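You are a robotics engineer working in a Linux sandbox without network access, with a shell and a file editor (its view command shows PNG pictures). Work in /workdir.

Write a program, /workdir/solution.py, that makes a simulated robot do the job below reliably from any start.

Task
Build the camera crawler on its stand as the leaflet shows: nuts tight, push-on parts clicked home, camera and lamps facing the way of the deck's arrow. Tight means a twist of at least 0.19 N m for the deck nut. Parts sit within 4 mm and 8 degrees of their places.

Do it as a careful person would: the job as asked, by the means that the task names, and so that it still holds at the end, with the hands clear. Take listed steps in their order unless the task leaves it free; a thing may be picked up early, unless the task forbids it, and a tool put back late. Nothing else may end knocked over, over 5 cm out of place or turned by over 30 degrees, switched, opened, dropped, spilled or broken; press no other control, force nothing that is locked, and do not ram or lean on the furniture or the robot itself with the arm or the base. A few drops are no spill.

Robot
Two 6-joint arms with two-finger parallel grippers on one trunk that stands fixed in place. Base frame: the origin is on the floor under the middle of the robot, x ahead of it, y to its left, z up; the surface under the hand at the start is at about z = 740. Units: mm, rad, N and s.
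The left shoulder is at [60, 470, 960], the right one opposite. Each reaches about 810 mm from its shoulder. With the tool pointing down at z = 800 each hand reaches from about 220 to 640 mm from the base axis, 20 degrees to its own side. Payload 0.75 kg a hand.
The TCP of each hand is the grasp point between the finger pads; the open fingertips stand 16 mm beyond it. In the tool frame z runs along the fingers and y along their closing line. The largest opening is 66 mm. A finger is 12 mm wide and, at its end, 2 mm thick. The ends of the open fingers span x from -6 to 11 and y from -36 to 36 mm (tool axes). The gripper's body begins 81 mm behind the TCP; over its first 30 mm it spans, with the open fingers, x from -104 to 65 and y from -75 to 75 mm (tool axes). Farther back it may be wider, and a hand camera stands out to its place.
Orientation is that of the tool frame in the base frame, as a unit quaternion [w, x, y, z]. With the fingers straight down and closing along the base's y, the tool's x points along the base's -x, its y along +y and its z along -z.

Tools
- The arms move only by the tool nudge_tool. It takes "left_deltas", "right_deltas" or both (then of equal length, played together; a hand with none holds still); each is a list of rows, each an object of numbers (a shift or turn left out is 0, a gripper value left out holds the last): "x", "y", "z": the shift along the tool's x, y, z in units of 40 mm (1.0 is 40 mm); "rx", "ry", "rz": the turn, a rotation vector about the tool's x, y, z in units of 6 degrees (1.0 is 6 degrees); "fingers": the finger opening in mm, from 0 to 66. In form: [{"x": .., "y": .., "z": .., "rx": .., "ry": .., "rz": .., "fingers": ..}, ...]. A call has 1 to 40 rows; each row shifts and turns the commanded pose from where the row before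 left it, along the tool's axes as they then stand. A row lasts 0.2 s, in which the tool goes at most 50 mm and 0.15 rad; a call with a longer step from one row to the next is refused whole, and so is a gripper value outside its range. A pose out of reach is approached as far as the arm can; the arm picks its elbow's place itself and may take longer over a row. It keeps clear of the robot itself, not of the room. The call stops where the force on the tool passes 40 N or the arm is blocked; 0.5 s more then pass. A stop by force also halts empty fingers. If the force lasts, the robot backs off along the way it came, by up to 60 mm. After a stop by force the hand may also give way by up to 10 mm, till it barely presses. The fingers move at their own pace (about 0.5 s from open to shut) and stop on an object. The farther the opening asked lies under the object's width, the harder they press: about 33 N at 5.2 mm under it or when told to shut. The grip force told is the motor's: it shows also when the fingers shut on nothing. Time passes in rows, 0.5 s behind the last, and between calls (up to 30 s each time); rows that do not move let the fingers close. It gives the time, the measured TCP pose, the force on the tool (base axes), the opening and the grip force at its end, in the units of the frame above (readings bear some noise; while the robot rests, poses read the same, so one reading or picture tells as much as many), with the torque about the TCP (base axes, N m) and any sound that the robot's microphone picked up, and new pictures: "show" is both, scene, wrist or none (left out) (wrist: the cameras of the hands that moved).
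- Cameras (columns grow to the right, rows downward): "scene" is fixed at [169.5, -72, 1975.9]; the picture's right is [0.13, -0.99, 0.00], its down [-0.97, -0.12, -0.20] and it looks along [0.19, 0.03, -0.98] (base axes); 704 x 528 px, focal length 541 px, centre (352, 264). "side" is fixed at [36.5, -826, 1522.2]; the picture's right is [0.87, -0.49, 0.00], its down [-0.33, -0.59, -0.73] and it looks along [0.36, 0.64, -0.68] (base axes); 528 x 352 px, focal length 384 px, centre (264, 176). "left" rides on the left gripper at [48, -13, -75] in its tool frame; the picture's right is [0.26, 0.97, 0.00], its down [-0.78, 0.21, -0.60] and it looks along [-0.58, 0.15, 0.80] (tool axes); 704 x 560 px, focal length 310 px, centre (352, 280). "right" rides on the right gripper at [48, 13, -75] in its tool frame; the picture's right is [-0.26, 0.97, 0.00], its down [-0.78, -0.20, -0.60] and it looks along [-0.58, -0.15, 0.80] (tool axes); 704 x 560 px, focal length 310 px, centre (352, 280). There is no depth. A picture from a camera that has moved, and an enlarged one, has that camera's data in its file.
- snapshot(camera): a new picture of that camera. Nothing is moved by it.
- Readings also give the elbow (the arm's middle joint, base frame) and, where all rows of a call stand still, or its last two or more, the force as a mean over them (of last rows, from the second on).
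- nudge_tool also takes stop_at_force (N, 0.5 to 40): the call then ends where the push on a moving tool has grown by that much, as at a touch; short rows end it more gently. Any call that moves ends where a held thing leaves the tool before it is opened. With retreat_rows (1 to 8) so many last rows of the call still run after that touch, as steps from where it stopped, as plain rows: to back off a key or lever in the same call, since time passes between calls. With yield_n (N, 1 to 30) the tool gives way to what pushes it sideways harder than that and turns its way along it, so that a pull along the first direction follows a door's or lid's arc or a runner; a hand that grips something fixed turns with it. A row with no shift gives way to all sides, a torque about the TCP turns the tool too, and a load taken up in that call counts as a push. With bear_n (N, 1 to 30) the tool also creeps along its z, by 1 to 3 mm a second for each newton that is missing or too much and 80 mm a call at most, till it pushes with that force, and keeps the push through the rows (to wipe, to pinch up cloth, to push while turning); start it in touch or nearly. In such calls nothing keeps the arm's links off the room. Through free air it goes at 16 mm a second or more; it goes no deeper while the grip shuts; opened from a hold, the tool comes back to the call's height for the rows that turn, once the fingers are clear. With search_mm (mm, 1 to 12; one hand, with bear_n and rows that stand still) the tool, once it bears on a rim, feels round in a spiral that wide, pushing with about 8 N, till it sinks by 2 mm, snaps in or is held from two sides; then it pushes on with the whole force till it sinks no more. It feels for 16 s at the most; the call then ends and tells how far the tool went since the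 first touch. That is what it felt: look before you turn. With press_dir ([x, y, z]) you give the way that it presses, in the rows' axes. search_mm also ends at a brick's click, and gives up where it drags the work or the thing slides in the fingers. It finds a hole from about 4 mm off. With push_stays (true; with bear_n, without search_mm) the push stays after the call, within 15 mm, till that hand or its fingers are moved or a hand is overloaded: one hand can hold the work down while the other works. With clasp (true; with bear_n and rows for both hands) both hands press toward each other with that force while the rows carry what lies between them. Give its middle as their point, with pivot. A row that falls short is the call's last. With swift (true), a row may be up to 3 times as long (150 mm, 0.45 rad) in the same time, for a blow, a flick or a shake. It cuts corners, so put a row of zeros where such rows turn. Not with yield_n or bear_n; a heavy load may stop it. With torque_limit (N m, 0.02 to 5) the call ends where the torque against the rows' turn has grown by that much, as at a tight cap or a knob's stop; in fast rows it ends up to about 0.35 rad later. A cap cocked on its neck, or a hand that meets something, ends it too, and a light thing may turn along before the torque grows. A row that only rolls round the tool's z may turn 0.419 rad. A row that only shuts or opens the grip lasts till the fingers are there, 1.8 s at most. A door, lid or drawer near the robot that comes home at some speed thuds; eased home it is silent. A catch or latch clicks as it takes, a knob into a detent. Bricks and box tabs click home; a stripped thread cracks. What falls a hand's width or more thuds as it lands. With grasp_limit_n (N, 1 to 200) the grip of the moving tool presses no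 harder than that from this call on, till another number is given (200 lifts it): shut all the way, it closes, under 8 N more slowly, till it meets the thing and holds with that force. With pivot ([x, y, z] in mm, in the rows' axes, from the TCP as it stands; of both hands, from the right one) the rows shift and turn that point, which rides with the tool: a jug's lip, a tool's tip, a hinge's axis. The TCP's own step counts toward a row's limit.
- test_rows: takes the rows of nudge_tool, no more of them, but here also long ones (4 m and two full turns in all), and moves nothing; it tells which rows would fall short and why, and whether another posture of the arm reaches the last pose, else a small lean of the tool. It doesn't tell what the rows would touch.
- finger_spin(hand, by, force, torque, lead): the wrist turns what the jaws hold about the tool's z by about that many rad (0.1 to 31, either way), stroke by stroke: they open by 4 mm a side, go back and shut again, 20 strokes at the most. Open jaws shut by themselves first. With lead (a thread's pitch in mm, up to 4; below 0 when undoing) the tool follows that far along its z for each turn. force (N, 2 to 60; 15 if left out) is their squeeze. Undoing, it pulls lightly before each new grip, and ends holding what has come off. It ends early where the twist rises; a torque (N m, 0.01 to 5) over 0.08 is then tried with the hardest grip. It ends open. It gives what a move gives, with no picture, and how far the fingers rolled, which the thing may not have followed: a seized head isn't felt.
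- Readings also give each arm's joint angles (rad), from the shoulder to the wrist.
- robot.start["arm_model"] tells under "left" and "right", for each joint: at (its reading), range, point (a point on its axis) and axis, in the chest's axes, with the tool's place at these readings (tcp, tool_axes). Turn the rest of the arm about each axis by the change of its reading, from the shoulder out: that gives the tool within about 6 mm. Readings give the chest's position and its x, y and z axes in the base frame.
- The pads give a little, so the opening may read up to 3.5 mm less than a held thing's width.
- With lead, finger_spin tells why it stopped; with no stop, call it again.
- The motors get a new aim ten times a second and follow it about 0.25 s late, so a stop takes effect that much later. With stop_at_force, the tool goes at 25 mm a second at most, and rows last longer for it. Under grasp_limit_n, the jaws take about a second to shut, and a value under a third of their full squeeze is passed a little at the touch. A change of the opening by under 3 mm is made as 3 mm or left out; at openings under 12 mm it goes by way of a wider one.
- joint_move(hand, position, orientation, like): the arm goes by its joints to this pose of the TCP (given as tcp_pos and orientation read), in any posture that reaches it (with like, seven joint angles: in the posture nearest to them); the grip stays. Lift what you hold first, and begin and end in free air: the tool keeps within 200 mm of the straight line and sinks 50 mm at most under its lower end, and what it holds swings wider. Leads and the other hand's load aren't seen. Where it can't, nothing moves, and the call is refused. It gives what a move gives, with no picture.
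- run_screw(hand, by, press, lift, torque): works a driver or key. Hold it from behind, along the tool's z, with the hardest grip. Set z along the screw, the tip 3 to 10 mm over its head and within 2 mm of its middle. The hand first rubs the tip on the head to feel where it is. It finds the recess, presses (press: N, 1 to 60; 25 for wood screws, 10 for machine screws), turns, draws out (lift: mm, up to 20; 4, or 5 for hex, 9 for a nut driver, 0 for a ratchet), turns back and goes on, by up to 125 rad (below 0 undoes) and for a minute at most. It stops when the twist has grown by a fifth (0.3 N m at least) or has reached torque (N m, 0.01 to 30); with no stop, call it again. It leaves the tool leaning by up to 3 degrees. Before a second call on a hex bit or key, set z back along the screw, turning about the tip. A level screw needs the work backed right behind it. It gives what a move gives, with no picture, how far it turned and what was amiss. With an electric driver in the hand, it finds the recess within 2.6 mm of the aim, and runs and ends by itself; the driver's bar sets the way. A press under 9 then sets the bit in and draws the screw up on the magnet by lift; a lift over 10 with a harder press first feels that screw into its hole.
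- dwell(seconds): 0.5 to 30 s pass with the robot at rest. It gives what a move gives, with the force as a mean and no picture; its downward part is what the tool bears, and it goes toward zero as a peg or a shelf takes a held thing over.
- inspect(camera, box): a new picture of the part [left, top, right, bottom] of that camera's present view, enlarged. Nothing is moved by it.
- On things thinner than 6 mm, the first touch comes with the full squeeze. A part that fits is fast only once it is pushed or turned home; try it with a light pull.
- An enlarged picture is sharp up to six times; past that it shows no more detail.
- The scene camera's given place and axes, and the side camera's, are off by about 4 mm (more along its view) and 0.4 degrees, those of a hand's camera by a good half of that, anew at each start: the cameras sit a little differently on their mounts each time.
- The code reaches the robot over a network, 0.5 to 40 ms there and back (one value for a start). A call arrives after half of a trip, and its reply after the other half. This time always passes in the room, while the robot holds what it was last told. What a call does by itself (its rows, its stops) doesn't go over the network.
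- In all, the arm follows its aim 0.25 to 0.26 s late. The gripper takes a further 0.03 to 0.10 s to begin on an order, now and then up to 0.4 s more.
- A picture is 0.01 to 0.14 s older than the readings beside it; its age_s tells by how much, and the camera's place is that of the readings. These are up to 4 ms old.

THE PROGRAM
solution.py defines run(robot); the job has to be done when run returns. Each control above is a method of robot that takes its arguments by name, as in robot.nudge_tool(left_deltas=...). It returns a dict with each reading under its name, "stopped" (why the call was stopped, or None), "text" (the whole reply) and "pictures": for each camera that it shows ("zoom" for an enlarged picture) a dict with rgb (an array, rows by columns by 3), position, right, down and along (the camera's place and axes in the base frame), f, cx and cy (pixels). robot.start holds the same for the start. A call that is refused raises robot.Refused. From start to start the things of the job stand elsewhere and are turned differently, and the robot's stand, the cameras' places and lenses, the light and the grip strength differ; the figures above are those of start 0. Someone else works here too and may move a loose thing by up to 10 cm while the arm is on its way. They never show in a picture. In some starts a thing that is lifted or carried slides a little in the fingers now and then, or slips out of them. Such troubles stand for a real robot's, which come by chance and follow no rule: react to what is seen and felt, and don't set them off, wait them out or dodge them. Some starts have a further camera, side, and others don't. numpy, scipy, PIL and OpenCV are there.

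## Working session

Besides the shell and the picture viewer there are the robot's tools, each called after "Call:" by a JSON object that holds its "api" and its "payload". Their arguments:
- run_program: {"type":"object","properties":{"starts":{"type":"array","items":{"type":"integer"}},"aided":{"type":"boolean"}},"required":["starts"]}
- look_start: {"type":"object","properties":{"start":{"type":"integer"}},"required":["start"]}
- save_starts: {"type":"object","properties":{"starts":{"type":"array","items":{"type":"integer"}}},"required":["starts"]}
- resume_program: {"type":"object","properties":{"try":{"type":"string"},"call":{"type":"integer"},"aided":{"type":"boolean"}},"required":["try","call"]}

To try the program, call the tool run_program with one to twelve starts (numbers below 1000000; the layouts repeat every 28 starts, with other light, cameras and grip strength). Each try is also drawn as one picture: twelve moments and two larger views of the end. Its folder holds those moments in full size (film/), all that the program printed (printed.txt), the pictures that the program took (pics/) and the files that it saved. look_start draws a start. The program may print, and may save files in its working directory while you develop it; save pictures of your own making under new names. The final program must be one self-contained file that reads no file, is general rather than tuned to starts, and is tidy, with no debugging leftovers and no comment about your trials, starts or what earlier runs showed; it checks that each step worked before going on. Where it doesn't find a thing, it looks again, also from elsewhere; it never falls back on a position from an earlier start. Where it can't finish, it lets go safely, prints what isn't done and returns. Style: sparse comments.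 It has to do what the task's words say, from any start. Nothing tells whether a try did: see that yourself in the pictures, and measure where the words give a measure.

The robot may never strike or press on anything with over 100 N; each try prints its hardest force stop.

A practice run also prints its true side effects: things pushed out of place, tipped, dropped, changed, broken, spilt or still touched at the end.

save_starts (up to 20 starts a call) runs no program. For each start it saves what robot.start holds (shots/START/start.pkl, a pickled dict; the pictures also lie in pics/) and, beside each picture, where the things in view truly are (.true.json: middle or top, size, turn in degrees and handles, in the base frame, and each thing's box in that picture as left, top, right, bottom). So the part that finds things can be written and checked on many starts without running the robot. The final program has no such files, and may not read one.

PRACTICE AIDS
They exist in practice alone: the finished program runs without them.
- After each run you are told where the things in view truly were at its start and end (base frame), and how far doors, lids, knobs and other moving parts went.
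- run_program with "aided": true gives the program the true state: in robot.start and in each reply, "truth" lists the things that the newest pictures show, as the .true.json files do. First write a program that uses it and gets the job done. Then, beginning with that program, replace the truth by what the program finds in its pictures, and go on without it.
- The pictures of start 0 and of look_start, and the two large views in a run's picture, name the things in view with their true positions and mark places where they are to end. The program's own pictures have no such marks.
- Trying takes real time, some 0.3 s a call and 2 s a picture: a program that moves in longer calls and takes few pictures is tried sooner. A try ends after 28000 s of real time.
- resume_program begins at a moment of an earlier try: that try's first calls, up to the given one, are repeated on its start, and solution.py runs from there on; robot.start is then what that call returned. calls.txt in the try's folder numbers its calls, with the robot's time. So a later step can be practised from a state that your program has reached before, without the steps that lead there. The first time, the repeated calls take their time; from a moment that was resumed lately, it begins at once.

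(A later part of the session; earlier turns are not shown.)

View /workdir/pics/m.png

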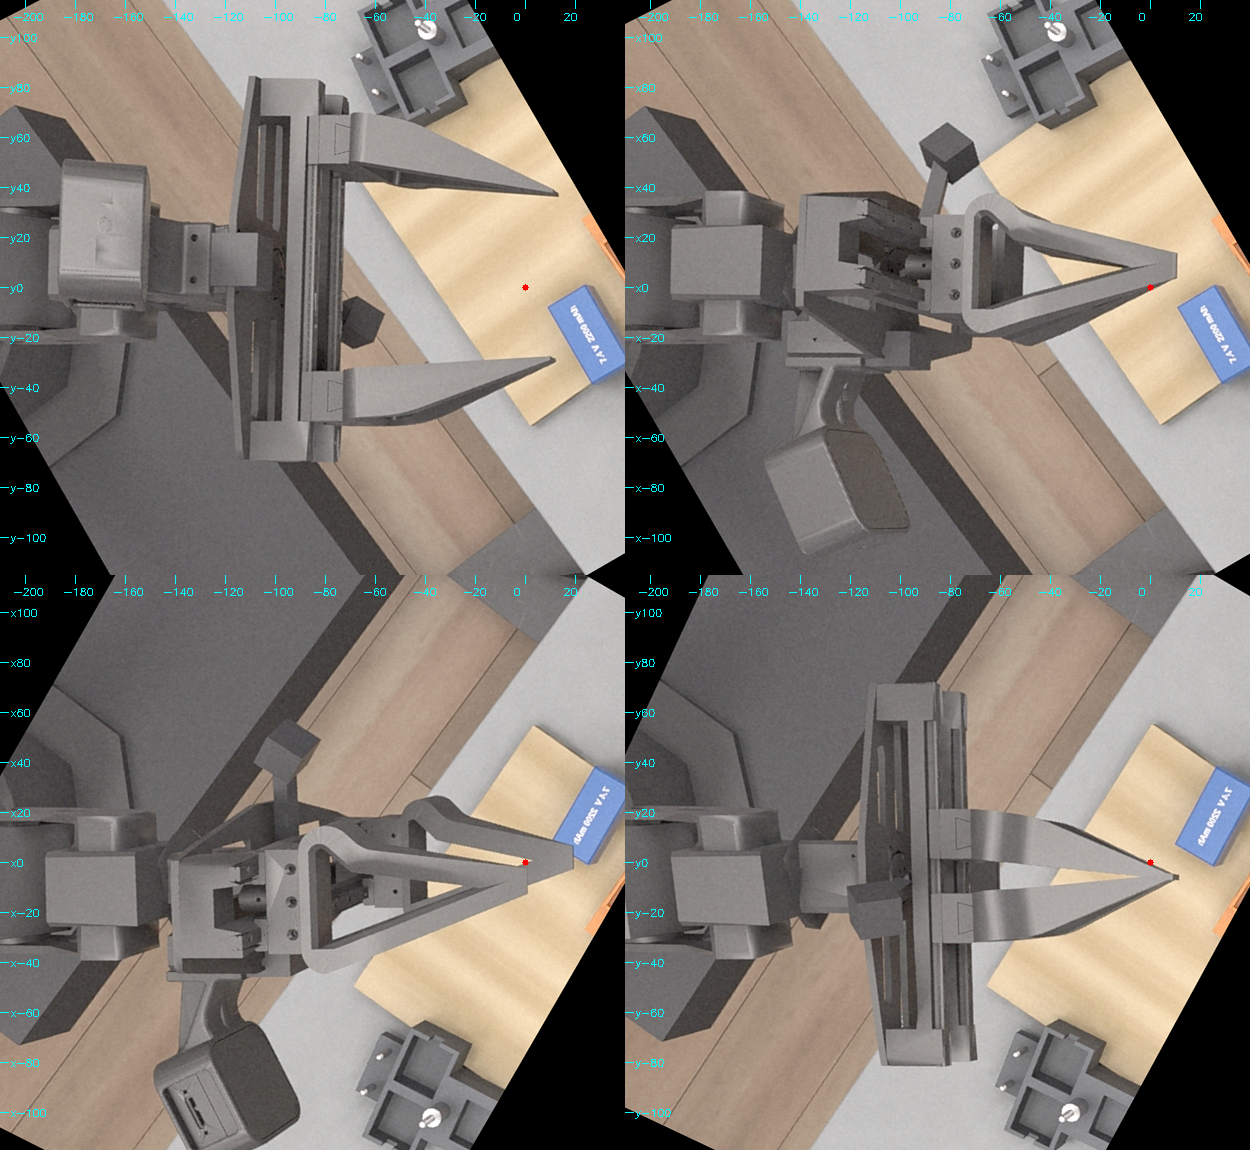

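```bash
cd /workdir; ls; ls dev runs; wc -l dev/*.py
```

```text
dev
pics
runs
shots
solution.py
start0
tab.py
dev:
base0.py
data.py
exp0.py
mont.py
obs_scene.pkl
p1_geom.py
p2_vision.py
p3_kin.py
pm.py
t1.py
t2.py
t3.py
util.py

runs:
003_start0
004_start0
004_start1
005_start10
005_start11
005_start12
005_start13
005_start2
005_start3
005_start4
005_start5
005_start6
005_start7
005_start8
005_start9
006_start0
007_start4
008_start4
009_start4
   52 dev/base0.py
    6 dev/data.py
   41 dev/exp0.py
   11 dev/mont.py
  214 dev/p1_geom.py
  219 dev/p2_vision.py
   54 dev/p3_kin.py
  110 dev/pm.py
    9 dev/t1.py
   31 dev/t2.py
   23 dev/t3.py
   26 dev/util.py
  796 total
```

```bash
cd /workdir/dev; cat p1_geom.py p2_vision.py
```

```text
import itertools
from collections import namedtuple

import cv2
import numpy as np
from scipy.spatial import ConvexHull
from scipy.spatial.transform import Rotation

EX, EY, EZ = np.eye(3)
DEG = np.pi / 180
TABLE = 740.0


# ---------------------------------------------------------------- frames

def unit(v):
    v = np.asarray(v, float)
    return v / (np.linalg.norm(v, axis=-1, keepdims=True) + 1e-12)


def norm(v):
    return float(np.linalg.norm(v))


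def rot(vector):
    return cv2.Rodrigues(np.asarray(vector, float))[0]


def rotvec(R):
    return Rotation.from_matrix(R[:3, :3]).as_rotvec()


def frame(p=(0, 0, 0), R=None):
    T = np.eye(4)
    T[:3, 3] = p
    if R is not None:
        T[:3, :3] = R
    return T


def shift(x=0.0, y=0.0, z=0.0):
    return frame((x, y, z))


def turn(axis, degrees):
    return frame(R=rot(np.asarray(axis) * degrees * DEG))


def inv(T):
    return frame(-T[:3, :3].T @ T[:3, 3], T[:3, :3].T)


def apply(T, points):
    return np.asarray(points, float) @ T[:3, :3].T + T[:3, 3]


def moved(T, step):
    """T shifted by step[:3] and turned by step[3:] about its own origin, in the outer axes."""
    return frame(T[:3, 3] + step[:3], rot(step[3:]) @ T[:3, :3])


def gap(A, B):
    """The step that takes A to B."""
    return np.r_[B[:3, 3] - A[:3, 3], rotvec(B[:3, :3] @ A[:3, :3].T)]


def angle(a, b):
    return float(np.degrees(np.arccos(np.clip(unit(a) @ unit(b), -1, 1))))


def align(a, b):
    """The least turn that takes direction a to b."""
    return rot(unit(np.cross(a, b)) * angle(a, b) * DEG)


def heading(T):
    return float(np.degrees(np.arctan2(T[1, 0] - T[0, 1], T[0, 0] + T[1, 1])))


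def skew(v):
    return np.array([[0, -v[2], v[1]], [v[2], 0, -v[0]], [-v[1], v[0], 0.0]])


# ---------------------------------------------------------------- solids

Solid = namedtuple("Solid", "planes corners paint axis radius rounding")
PLANES = 14


def hull(points, paint, rounding=0.0):
    points = np.asarray(points, float)
    faces = ConvexHull(points).equations
    planes = faces[np.unique(faces.round(5) + 0.0, axis=0, return_index=True)[1]]
    return Solid(planes, points, paint, None, 0.0, rounding)


def box(xs, ys, zs, paint, rounding=0.0):
    return hull(list(itertools.product(xs, ys, zs)), paint, rounding)


def rod(a, b, radius, paint, rims=True):
    a, b = np.array(a, float), np.array(b, float)
    w = unit(b - a)
    u = unit(np.cross(w, EZ if abs(w[2]) < 0.9 else EX))
    corners = [c + radius * (i * u + j * np.cross(w, u)) for c in (a, b) for i in (-1, 1) for j in (-1, 1)]
    planes = np.array([np.r_[-w, w @ a], np.r_[w, -w @ b]])
    return Solid(planes, np.array(corners), paint, (a, b), radius, 0.0 if rims else 1.0)


def peg(x, y, zs, radius, paint):
    return rod((x, y, zs[0]), (x, y, zs[1]), radius, paint)


def walls(x, y, inner, thick, zs, paint):
    (a, b), t = inner, thick
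    return [box((x + s * a, x + s * (a + t)), (y - b - t, y + b + t), zs, paint) for s in (-1, 1)] + \
           [box((x - a, x + a), (y + s * b, y + s * (b + t)), zs, paint) for s in (-1, 1)]


def solid_edges(s, pitch):
    """Rows of point, tangent, two face normals, rounding and radius along the solid's edges."""
    def along(a, b, n1, n2, rounding, radius):
        t = (np.arange(n := max(2, round(norm(b - a) / pitch)))[:, None] + 0.5) / n
        return np.c_[a + t * (b - a), np.tile(np.r_[unit(b - a), n1, n2, rounding, radius], (n, 1))]

    rows = []
    if s.axis is None:
        on = np.abs(s.corners @ s.planes[:, :3].T + s.planes[:, 3]) < 1e-4
        for i, j in itertools.combinations(range(len(s.corners)), 2):
            faces = np.flatnonzero(on[i] & on[j])
            if len(faces) == 2 and norm(s.corners[i] - s.corners[j]) > 1:
                rows.append(along(s.corners[i], s.corners[j], *s.planes[faces, :3], s.rounding, 0))
        return np.vstack(rows)
    a, b = s.axis
    w = unit(b - a)
    if norm(b - a) > 1:
        rows += [along(a, b, w, w, 0, side * s.radius) for side in (-1, 1)]
    if not s.rounding:
        n = max(12, round(2 * np.pi * s.radius / pitch))
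        u, t = unit(s.corners[2] - s.corners[0]), np.arange(n)[:, None] * 2 * np.pi / n
        out = np.cos(t) * u + np.sin(t) * np.cross(w, u)
        for c, cap in ((a, -w), (b, w)):
            rows.append(np.c_[c + s.radius * out, np.cross(w, out), out, np.tile(np.r_[cap, 0, 0], (n, 1))])
    return np.vstack(rows)


class Shape:
    """A union of convex solids, with sample points along its edges."""

    def __init__(self, solids, pitch=2.0):
        self.solids = solids
        self.planes = np.zeros((len(solids), max(len(s.planes) for s in solids), 4))
        self.planes[:, :, 3] = -1e6
        for i, s in enumerate(solids):
            self.planes[i, :len(s.planes)] = s.planes
        self.lo = np.array([s.corners.min(0) for s in solids])
        self.hi = np.array([s.corners.max(0) for s in solids])
        pick = np.array(list(itertools.product((0, 1), repeat=3)), bool)
        self.corners = np.where(pick, self.hi[:, None], self.lo[:, None])
        self.middle = (self.lo.min(0) + self.hi.max(0)) / 2
        self.reach = norm(self.hi.max(0) - self.middle)
        self.radius = np.array([s.radius for s in solids])
        self.base = np.array([s.axis[0] if s.axis else EZ for s in solids])
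        self.axis = np.array([unit(s.axis[1] - s.axis[0]) if s.axis else EZ for s in solids])
        self.paint = np.array([s.paint for s in solids])
        edges = np.vstack([solid_edges(s, pitch) for s in solids])
        both, first, second = (self.distance(edges[:, :3] + 0.02 * (i * edges[:, 6:9] + j * edges[:, 9:12])) > 0
                               for i, j in ((1, 1), (1, -1), (-1, 1)))
        tube = edges[:, 13] != 0
        hollow = ~tube & ~both & (first ^ second)
        edges[hollow & first, 9:12] *= -1
        edges[hollow & second, 6:9] *= -1
        edges[hollow, 12] = 0
        self.edges = edges[tube | hollow | (both & first & second)]

    def distance(self, points):
        """A lower bound of each point's distance from the shape; below zero inside."""
        d = (np.einsum("nc,mkc->nmk", points, self.planes[:, :, :3], optimize=True) + self.planes[:, :, 3]).max(2)
        tube = self.radius > 0
        if tube.any():
            off = np.linalg.norm(np.cross(points[:, None] - self.base[tube], self.axis[tube]), axis=2)
            d[:, tube] = np.maximum(d[:, tube], off - self.radius[tube])
        return d.min(1)

    def cast(self, T, rays):
        """Depth, paint and normal where rays (z = 1) from a camera meet the shape, which stands at T before it."""
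        depth, paint, normal = np.full(len(rays), np.inf), np.full(len(rays), -1), np.zeros((len(rays), 3))
        c = apply(T, self.corners)
        uv = c[..., :2] / np.maximum(c[..., 2:], 0.5)
        lo, hi = uv.min(1), uv.max(1)
        near = (rays[:, :1] >= lo[:, 0]) & (rays[:, :1] <= hi[:, 0]) & (rays[:, 1:2] >= lo[:, 1]) & (rays[:, 1:2] <= hi[:, 1])
        i, j = np.nonzero(near & (c[..., 2].max(1) > 1))
        if not len(i):
            return depth, paint, normal
        eye, d = inv(T)[:3, 3], rays[i] @ T[:3, :3]
        slope = np.einsum("nkc,nc->nk", self.planes[j, :, :3], d) + 1e-12
        t = -(self.planes[..., :3] @ eye + self.planes[..., 3])[j] / slope
        enter = np.where(slope < 0, t, -np.inf)
        face = enter.argmax(1)
        t0, t1, n = enter.max(1), np.where(slope > 0, t, np.inf).min(1), self.planes[j, face, :3]
        k = np.flatnonzero(self.radius[j] > 0)
        if len(k):
            w, o = self.axis[j[k]], eye - self.base[j[k]]
            o, e = o - w * (o * w).sum(1)[:, None], d[k] - w * (d[k] * w).sum(1)[:, None]
            a, b = (e * e).sum(1) + 1e-12, (o * e).sum(1)
            disc = b * b - a * ((o * o).sum(1) - self.radius[j[k]] ** 2)
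            root = np.sqrt(np.abs(disc))
            first = np.where(disc > 0, (-b - root) / a, 1e9)
            n[k] = np.where((first > t0[k])[:, None], unit(o + first[:, None] * e), n[k])
            t0[k], t1[k] = np.maximum(t0[k], first), np.minimum(t1[k], (-b + root) / a)
        hit = np.flatnonzero((t0 < t1) & (t0 > 1))
        hit = hit[np.argsort(-t0[hit], kind="stable")]
        depth[i[hit]], paint[i[hit]], normal[i[hit]] = t0[hit], self.paint[j[hit]], n[hit] @ T[:3, :3].T
        return depth, paint, normal


# ---------------------------------------------------------------- pictures

ORANGE, RED, YELLOW, GREEN, MOSS, BLUE, WOOD, SLATE, BLACK, WHITE, METAL, FINGER, ANY = range(13)
COLOURS = np.array([(215, 120, 60), (170, 45, 42), (205, 160, 35), (60, 135, 70), (70, 110, 88), (65, 100, 185),
                    (190, 165, 115), (72, 73, 80), (38, 38, 40), (215, 212, 205), (150, 150, 155), (25, 25, 25),
                    (140, 140, 140)], np.float32)
TOLERANCE = np.array([0.3, 0.36, 0.28, 0.26, 0.2, 0.3, 0.2, 0.22, 0.26, 0.2, 0.4, 0.3, 9], np.float32)
TINT = np.array([[0.707, -0.707, 0], [0.408, 0.408, -0.816]], np.float32).T


def tint(rgb):
    return rgb @ TINT / (rgb.mean(-1, keepdims=True) + 12)


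TINTS = tint(COLOURS)


class View:
    """A picture with its camera; T is the camera's pose (x right, y down, z along)."""

    def __init__(self, rgb, f, cx, cy, T):
        self.rgb, self.f, self.centre, self.T = rgb, f, np.array([cx, cy]), T
        self.size = np.array(rgb.shape[1::-1])
        smooth = cv2.GaussianBlur(rgb.astype(np.float32), (0, 0), 0.7)
        self.maps = np.dstack([smooth, np.zeros(smooth.shape[:2], np.float32)])

    @classmethod
    def of(cls, picture):
        u, _, vt = np.linalg.svd(np.array([picture[k] for k in ("right", "down", "along")], float).T)
        return cls(picture["rgb"], picture["f"], picture["cx"], picture["cy"], frame(picture["position"], u @ vt))

    def shrunk(self, k):
        if k < 1.25:
            return self
        rgb = cv2.resize(self.rgb, None, fx=1 / k, fy=1 / k, interpolation=cv2.INTER_AREA)
        return View(rgb, self.f / k, *(self.centre / k), self.T)

    def pixels(self, points):
        c = apply(inv(self.T), points)
        return self.centre + self.f * c[..., :2] / np.maximum(c[..., 2:], 1)

    def grain(self, point):
        """Millimetres a pixel at that point."""
        return max(apply(inv(self.T), point)[2], 20) / self.f

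    def shows(self, point, margin=0):
        uv = self.pixels(point)
        return ((uv > margin) & (uv < self.size - margin)).all(-1)

    def on_level(self, uv, z):
        uv = np.asarray(uv, float)
        d = np.concatenate([(uv - self.centre) / self.f, np.ones_like(uv[..., :1])], -1) @ self.T[:3, :3].T
        return self.T[:3, 3] + d * (z - self.T[2, 3]) / d[..., 2:]

    def sample(self, uv):
        flat = (uv - 0.5).astype(np.float32).reshape(len(uv), -1, 2)
        out = cv2.remap(self.maps, flat, None, cv2.INTER_LINEAR, borderMode=cv2.BORDER_REPLICATE)
        return out[..., :3].reshape(*uv.shape[:-1], 3)


def cast(things, eye, rays):
    """Depth, paint and normal of the nearest of (shape, pose) pairs along each ray of a camera at eye."""
    depth, paint, normal = np.full(len(rays), 1e4), np.full(len(rays), ANY), np.tile(eye[2, :3], (len(rays), 1))
    if len(rays):
        lo, hi, back = rays.min(0)[:2], rays.max(0)[:2], inv(eye)
        for shape, T in things:
            T = back @ T
            c = apply(T, shape.middle)
            if c[2] > 1.5 * shape.reach:
                uv = c[:2] / c[2]
                if norm(uv - np.clip(uv, lo, hi)) > shape.reach * (1 + norm(uv)) / (c[2] - shape.reach):
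                    continue
            d, p, n = shape.cast(T, rays)
            k = d < depth
            depth[k], paint[k], normal[k] = d[k], p[k], n[k]
    return depth, paint, normal


Outline = namedtuple("Outline", "points across paints shades weight")


def crests(edges, eye):
    """Where the edge points appear from eye: round edges and tubes show their outermost line."""
    sight = unit(eye - edges[:, :3])
    side = unit(np.cross(edges[:, 3:6], sight))
    n1, n2, rounding, radius = edges[:, 6:9], edges[:, 9:12], edges[:, 12:13], edges[:, 13:]
    facing = 1 * ((n1 * sight).sum(1) > 0) + ((n2 * sight).sum(1) > 0)
    facing[radius[:, 0] != 0] = 1
    out = np.where(radius != 0, side * np.sign(radius), unit(n1 + n2))
    sharp = edges[:, :3] + side * radius
    crest = np.where((facing == 1)[:, None], side * np.sign((side * out).sum(1))[:, None], out)
    return sharp + rounding * (crest - n1 - n2), sharp + 0.06 * out, side, facing, np.abs((edges[:, 3:6] * sight).sum(1))


def outline(view, shape, T, others=(), most=900):
    """The shape's edge points that the view should show, with the paint and brightness on either side."""
    C = inv(view.T) @ T
    points, outside, side, facing, lean = crests(shape.edges, inv(C)[:3, 3])
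    c = apply(C, outside)
    k = np.flatnonzero((facing > 0) & (c[:, 2] > 15) & (lean < 0.97) & view.shows(apply(T, points), 4))
    k = k[np.unique(np.linspace(0, len(k) - 1, min(len(k), 2 * most)).astype(int))] if len(k) else k
    things = [(shape, T), *others]
    k = k[cast(things, view.T, c[k] / c[k, 2:])[0] > c[k, 2] - 0.8]
    across = unit((side[k] @ C[:3, :3].T)[:, :2])
    rays, step = c[k] / c[k, 2:], np.c_[across, np.zeros(len(k))] * 1.3 / view.f
    depth, paints, normals = (a.reshape(2, len(k), *a.shape[1:]) for a in cast(things, view.T, np.r_[rays - step, rays + step]))
    crease = (normals[0] * normals[1]).sum(1) < 0.85
    jump = np.abs(depth[0] - depth[1]) > 4 + 8 * c[k, 2] / view.f
    weight = np.where(paints[0] != paints[1], 1.0, np.where(crease, 0.6, 0.3 * jump))
    weight *= np.where((facing[k] == 2) & (shape.edges[k, 12] > 0), 0.4, 1) * (paints != FINGER).all(0)
    weight *= np.sqrt(1 - lean[k] ** 2)
    shades = COLOURS.mean(1)[paints] * (0.68 + 0.32 * normals @ view.T[2, :3])
    keep = weight > 0
    return Outline(points[k][keep], across[keep], paints.T[keep], shades.T[keep], weight[keep])


def likeness(line, a, b):
    """From 0 to 1: how much the colours a and b, on the two sides of each edge point, look like that edge."""
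    la, lb = a.mean(-1), b.mean(-1)
    ta, tb = tint(a), tint(b)
    step = (lb - la) / (0.5 * (la + lb) + 20)
    contrast = np.sqrt(step ** 2 + 2 * ((tb - ta) ** 2).sum(-1))
    score = contrast ** 2 / (contrast ** 2 + 0.1 ** 2)

    def match(t, paint):
        return np.exp(-0.5 * (((t - TINTS[paint][:, None]) ** 2).sum(-1) / TOLERANCE[paint][:, None] ** 2) ** 2)

    pa, pb = line.paints.T
    for own, other, t in ((pa, pb, ta), (pb, pa, tb)):
        score *= 0.06 + 0.94 * match(t, own)
        score *= 1 - 0.85 * ((own != other) & (other <= BLUE))[:, None] * match(t, other) * (1 - match(t, own) * (own != ANY)[:, None])
    expected = np.log(line.shades[:, 1] / line.shades[:, 0])
    shiny, vivid = (line.paints == METAL).any(1), (line.paints <= BLUE).any(1) & (pa != pb)
    sure = np.clip((np.abs(expected) - np.where(shiny | vivid, 0.8, 0.2)) * 3, 0, 0.9)
    return score * (1 - sure[:, None] * (step * np.sign(expected)[:, None] < 0)), contrast


def edge_choices(view, line, T, span):
    """For each edge point the three best edges across it: their offsets in pixels and their likeness."""
    uv = view.pixels(apply(T, line.points))
    t = np.arange(-span - 2, span + 3.0)
    along = line.across[:, ::-1] * (1, -1)
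    at = uv[:, None] + t[:, None] * line.across[:, None]
    strip = sum(view.sample(at + s * along[:, None]) for s in (-1.2, 0, 1.2)) / 3
    slope = np.linalg.norm(strip[:, 2:] - strip[:, :-2], axis=2)
    left, mid, right = slope[:, :-2], slope[:, 1:-1], slope[:, 2:]
    score = likeness(line, strip[:, :-4], strip[:, 4:])[0] * ((mid >= left) & (mid > right))
    offset = t[2:-2] + np.clip(0.5 * (left - right) / np.minimum(left - 2 * mid + right, -1e-6), -0.5, 0.5)
    best = np.argsort(-score, axis=1)[:, :3]
    return (uv * line.across).sum(1)[:, None] + np.take_along_axis(offset, best, 1), np.take_along_axis(score, best, 1)


def best_shift(view, line, T, span):
    """The shift in pixels at which the outline fits best, and how well."""
    k = np.unique(np.linspace(0, len(line.weight) - 1, 160).astype(int))
    line = Outline(*(a[k] for a in line))
    steps = np.array([s for s in itertools.product(range(-span, span + 1), repeat=2) if norm(s) <= span + 0.5], float)
    at = view.pixels(apply(T, line.points))[:, None] + steps
    score = line.weight @ likeness(line, *(view.sample(at + s * line.across[:, None]) for s in (-1.1, 1.1)))[0]
    score /= line.weight.sum()
    best = np.argmax(score * (1 - 0.15 * (steps ** 2).sum(1) / span ** 2))
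    return steps[best], float(score[best])


def spread(mm, degrees):
    """Information matrix of a pose known to so many mm and degrees (one value each, or one per axis)."""
    return np.diag(1 / np.r_[np.ones(3) * mm, np.ones(3) * degrees * DEG] ** 2)


Fit = namedtuple("Fit", "T score count info")


def fit(views, shape, T, prior, others=(), spans=(6, 3, 2), start=None):
    """Refine the pose by the shape's edges in the views; prior is the information that T itself carries."""
    guess, T = T, T if start is None else start
    score, count, info = 0.0, 0.0, prior
    for span in spans:
        seen = []
        for view in views:
            line = outline(view, shape, T, others(view) if callable(others) else others)
            if len(line.weight) > 3:
                seen.append((view, line, *edge_choices(view, line, T, span)))
        if not seen:
            return Fit(T, 0.0, 0.0, prior)
        for width in np.geomspace(span * 0.7, max(span * 0.25, 0.6), 4):
            info, pull, hits, count = prior.copy(), prior @ gap(T, guess), 0.0, 0.0
            for view, line, places, scores in seen:
                world = apply(T, line.points)
                c = apply(inv(view.T), world)
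                misses = places - (view.pixels(world) * line.across).sum(1)[:, None]
                odds = scores * np.exp(-0.5 * (misses / width) ** 2)
                pick = odds.argmax(1)[:, None]
                miss, w = np.take_along_axis(misses, pick, 1)[:, 0], odds.max(1) * line.weight
                g = np.c_[line.across, -(line.across * c[:, :2]).sum(1) / c[:, 2]] * view.f / c[:, 2:] @ view.T[:3, :3].T
                J = np.c_[g, np.cross(world - T[:3, 3], g)]
                trust = w / (1 + len(w) / 150) / (width ** 2 + (0.25 / view.grain(T[:3, 3])) ** 2)
                info += J.T @ (J * trust[:, None])
                pull += J.T @ (miss * trust)
                slack = max(1.0, 0.5 / view.grain(T[:3, 3]))
                hits += line.weight @ (scores * np.exp(-0.5 * (misses / slack) ** 2)).max(1)
                count += line.weight.sum()
            T = moved(T, np.linalg.solve(info, pull))
            score = hits / count
    return Fit(T, float(score), float(count), info)


def mosaic(whole, tiles):
    """One large view made of enlarged pictures from the same camera."""
    k = tiles[0].f / whole.f
    rgb = cv2.resize(whole.rgb, None, fx=k, fy=k, interpolation=cv2.INTER_LINEAR)
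    for tile in tiles:
        a = tiles[0].f / tile.f
        M = np.c_[np.eye(2) * a, k * whole.centre - 0.5 - a * (tile.centre - 0.5)]
        where = cv2.warpAffine(np.full(tile.rgb.shape[:2], 255, np.uint8), M, rgb.shape[1::-1]) == 255
        part = cv2.warpAffine(tile.rgb, M, rgb.shape[1::-1], flags=cv2.INTER_CUBIC, borderMode=cv2.BORDER_REPLICATE)[where]
        rgb[where] = np.clip(part * (rgb[where].mean(0) / part.mean(0)), 0, 255)
    return View(rgb, whole.f * k, *(whole.centre * k), whole.T)
```

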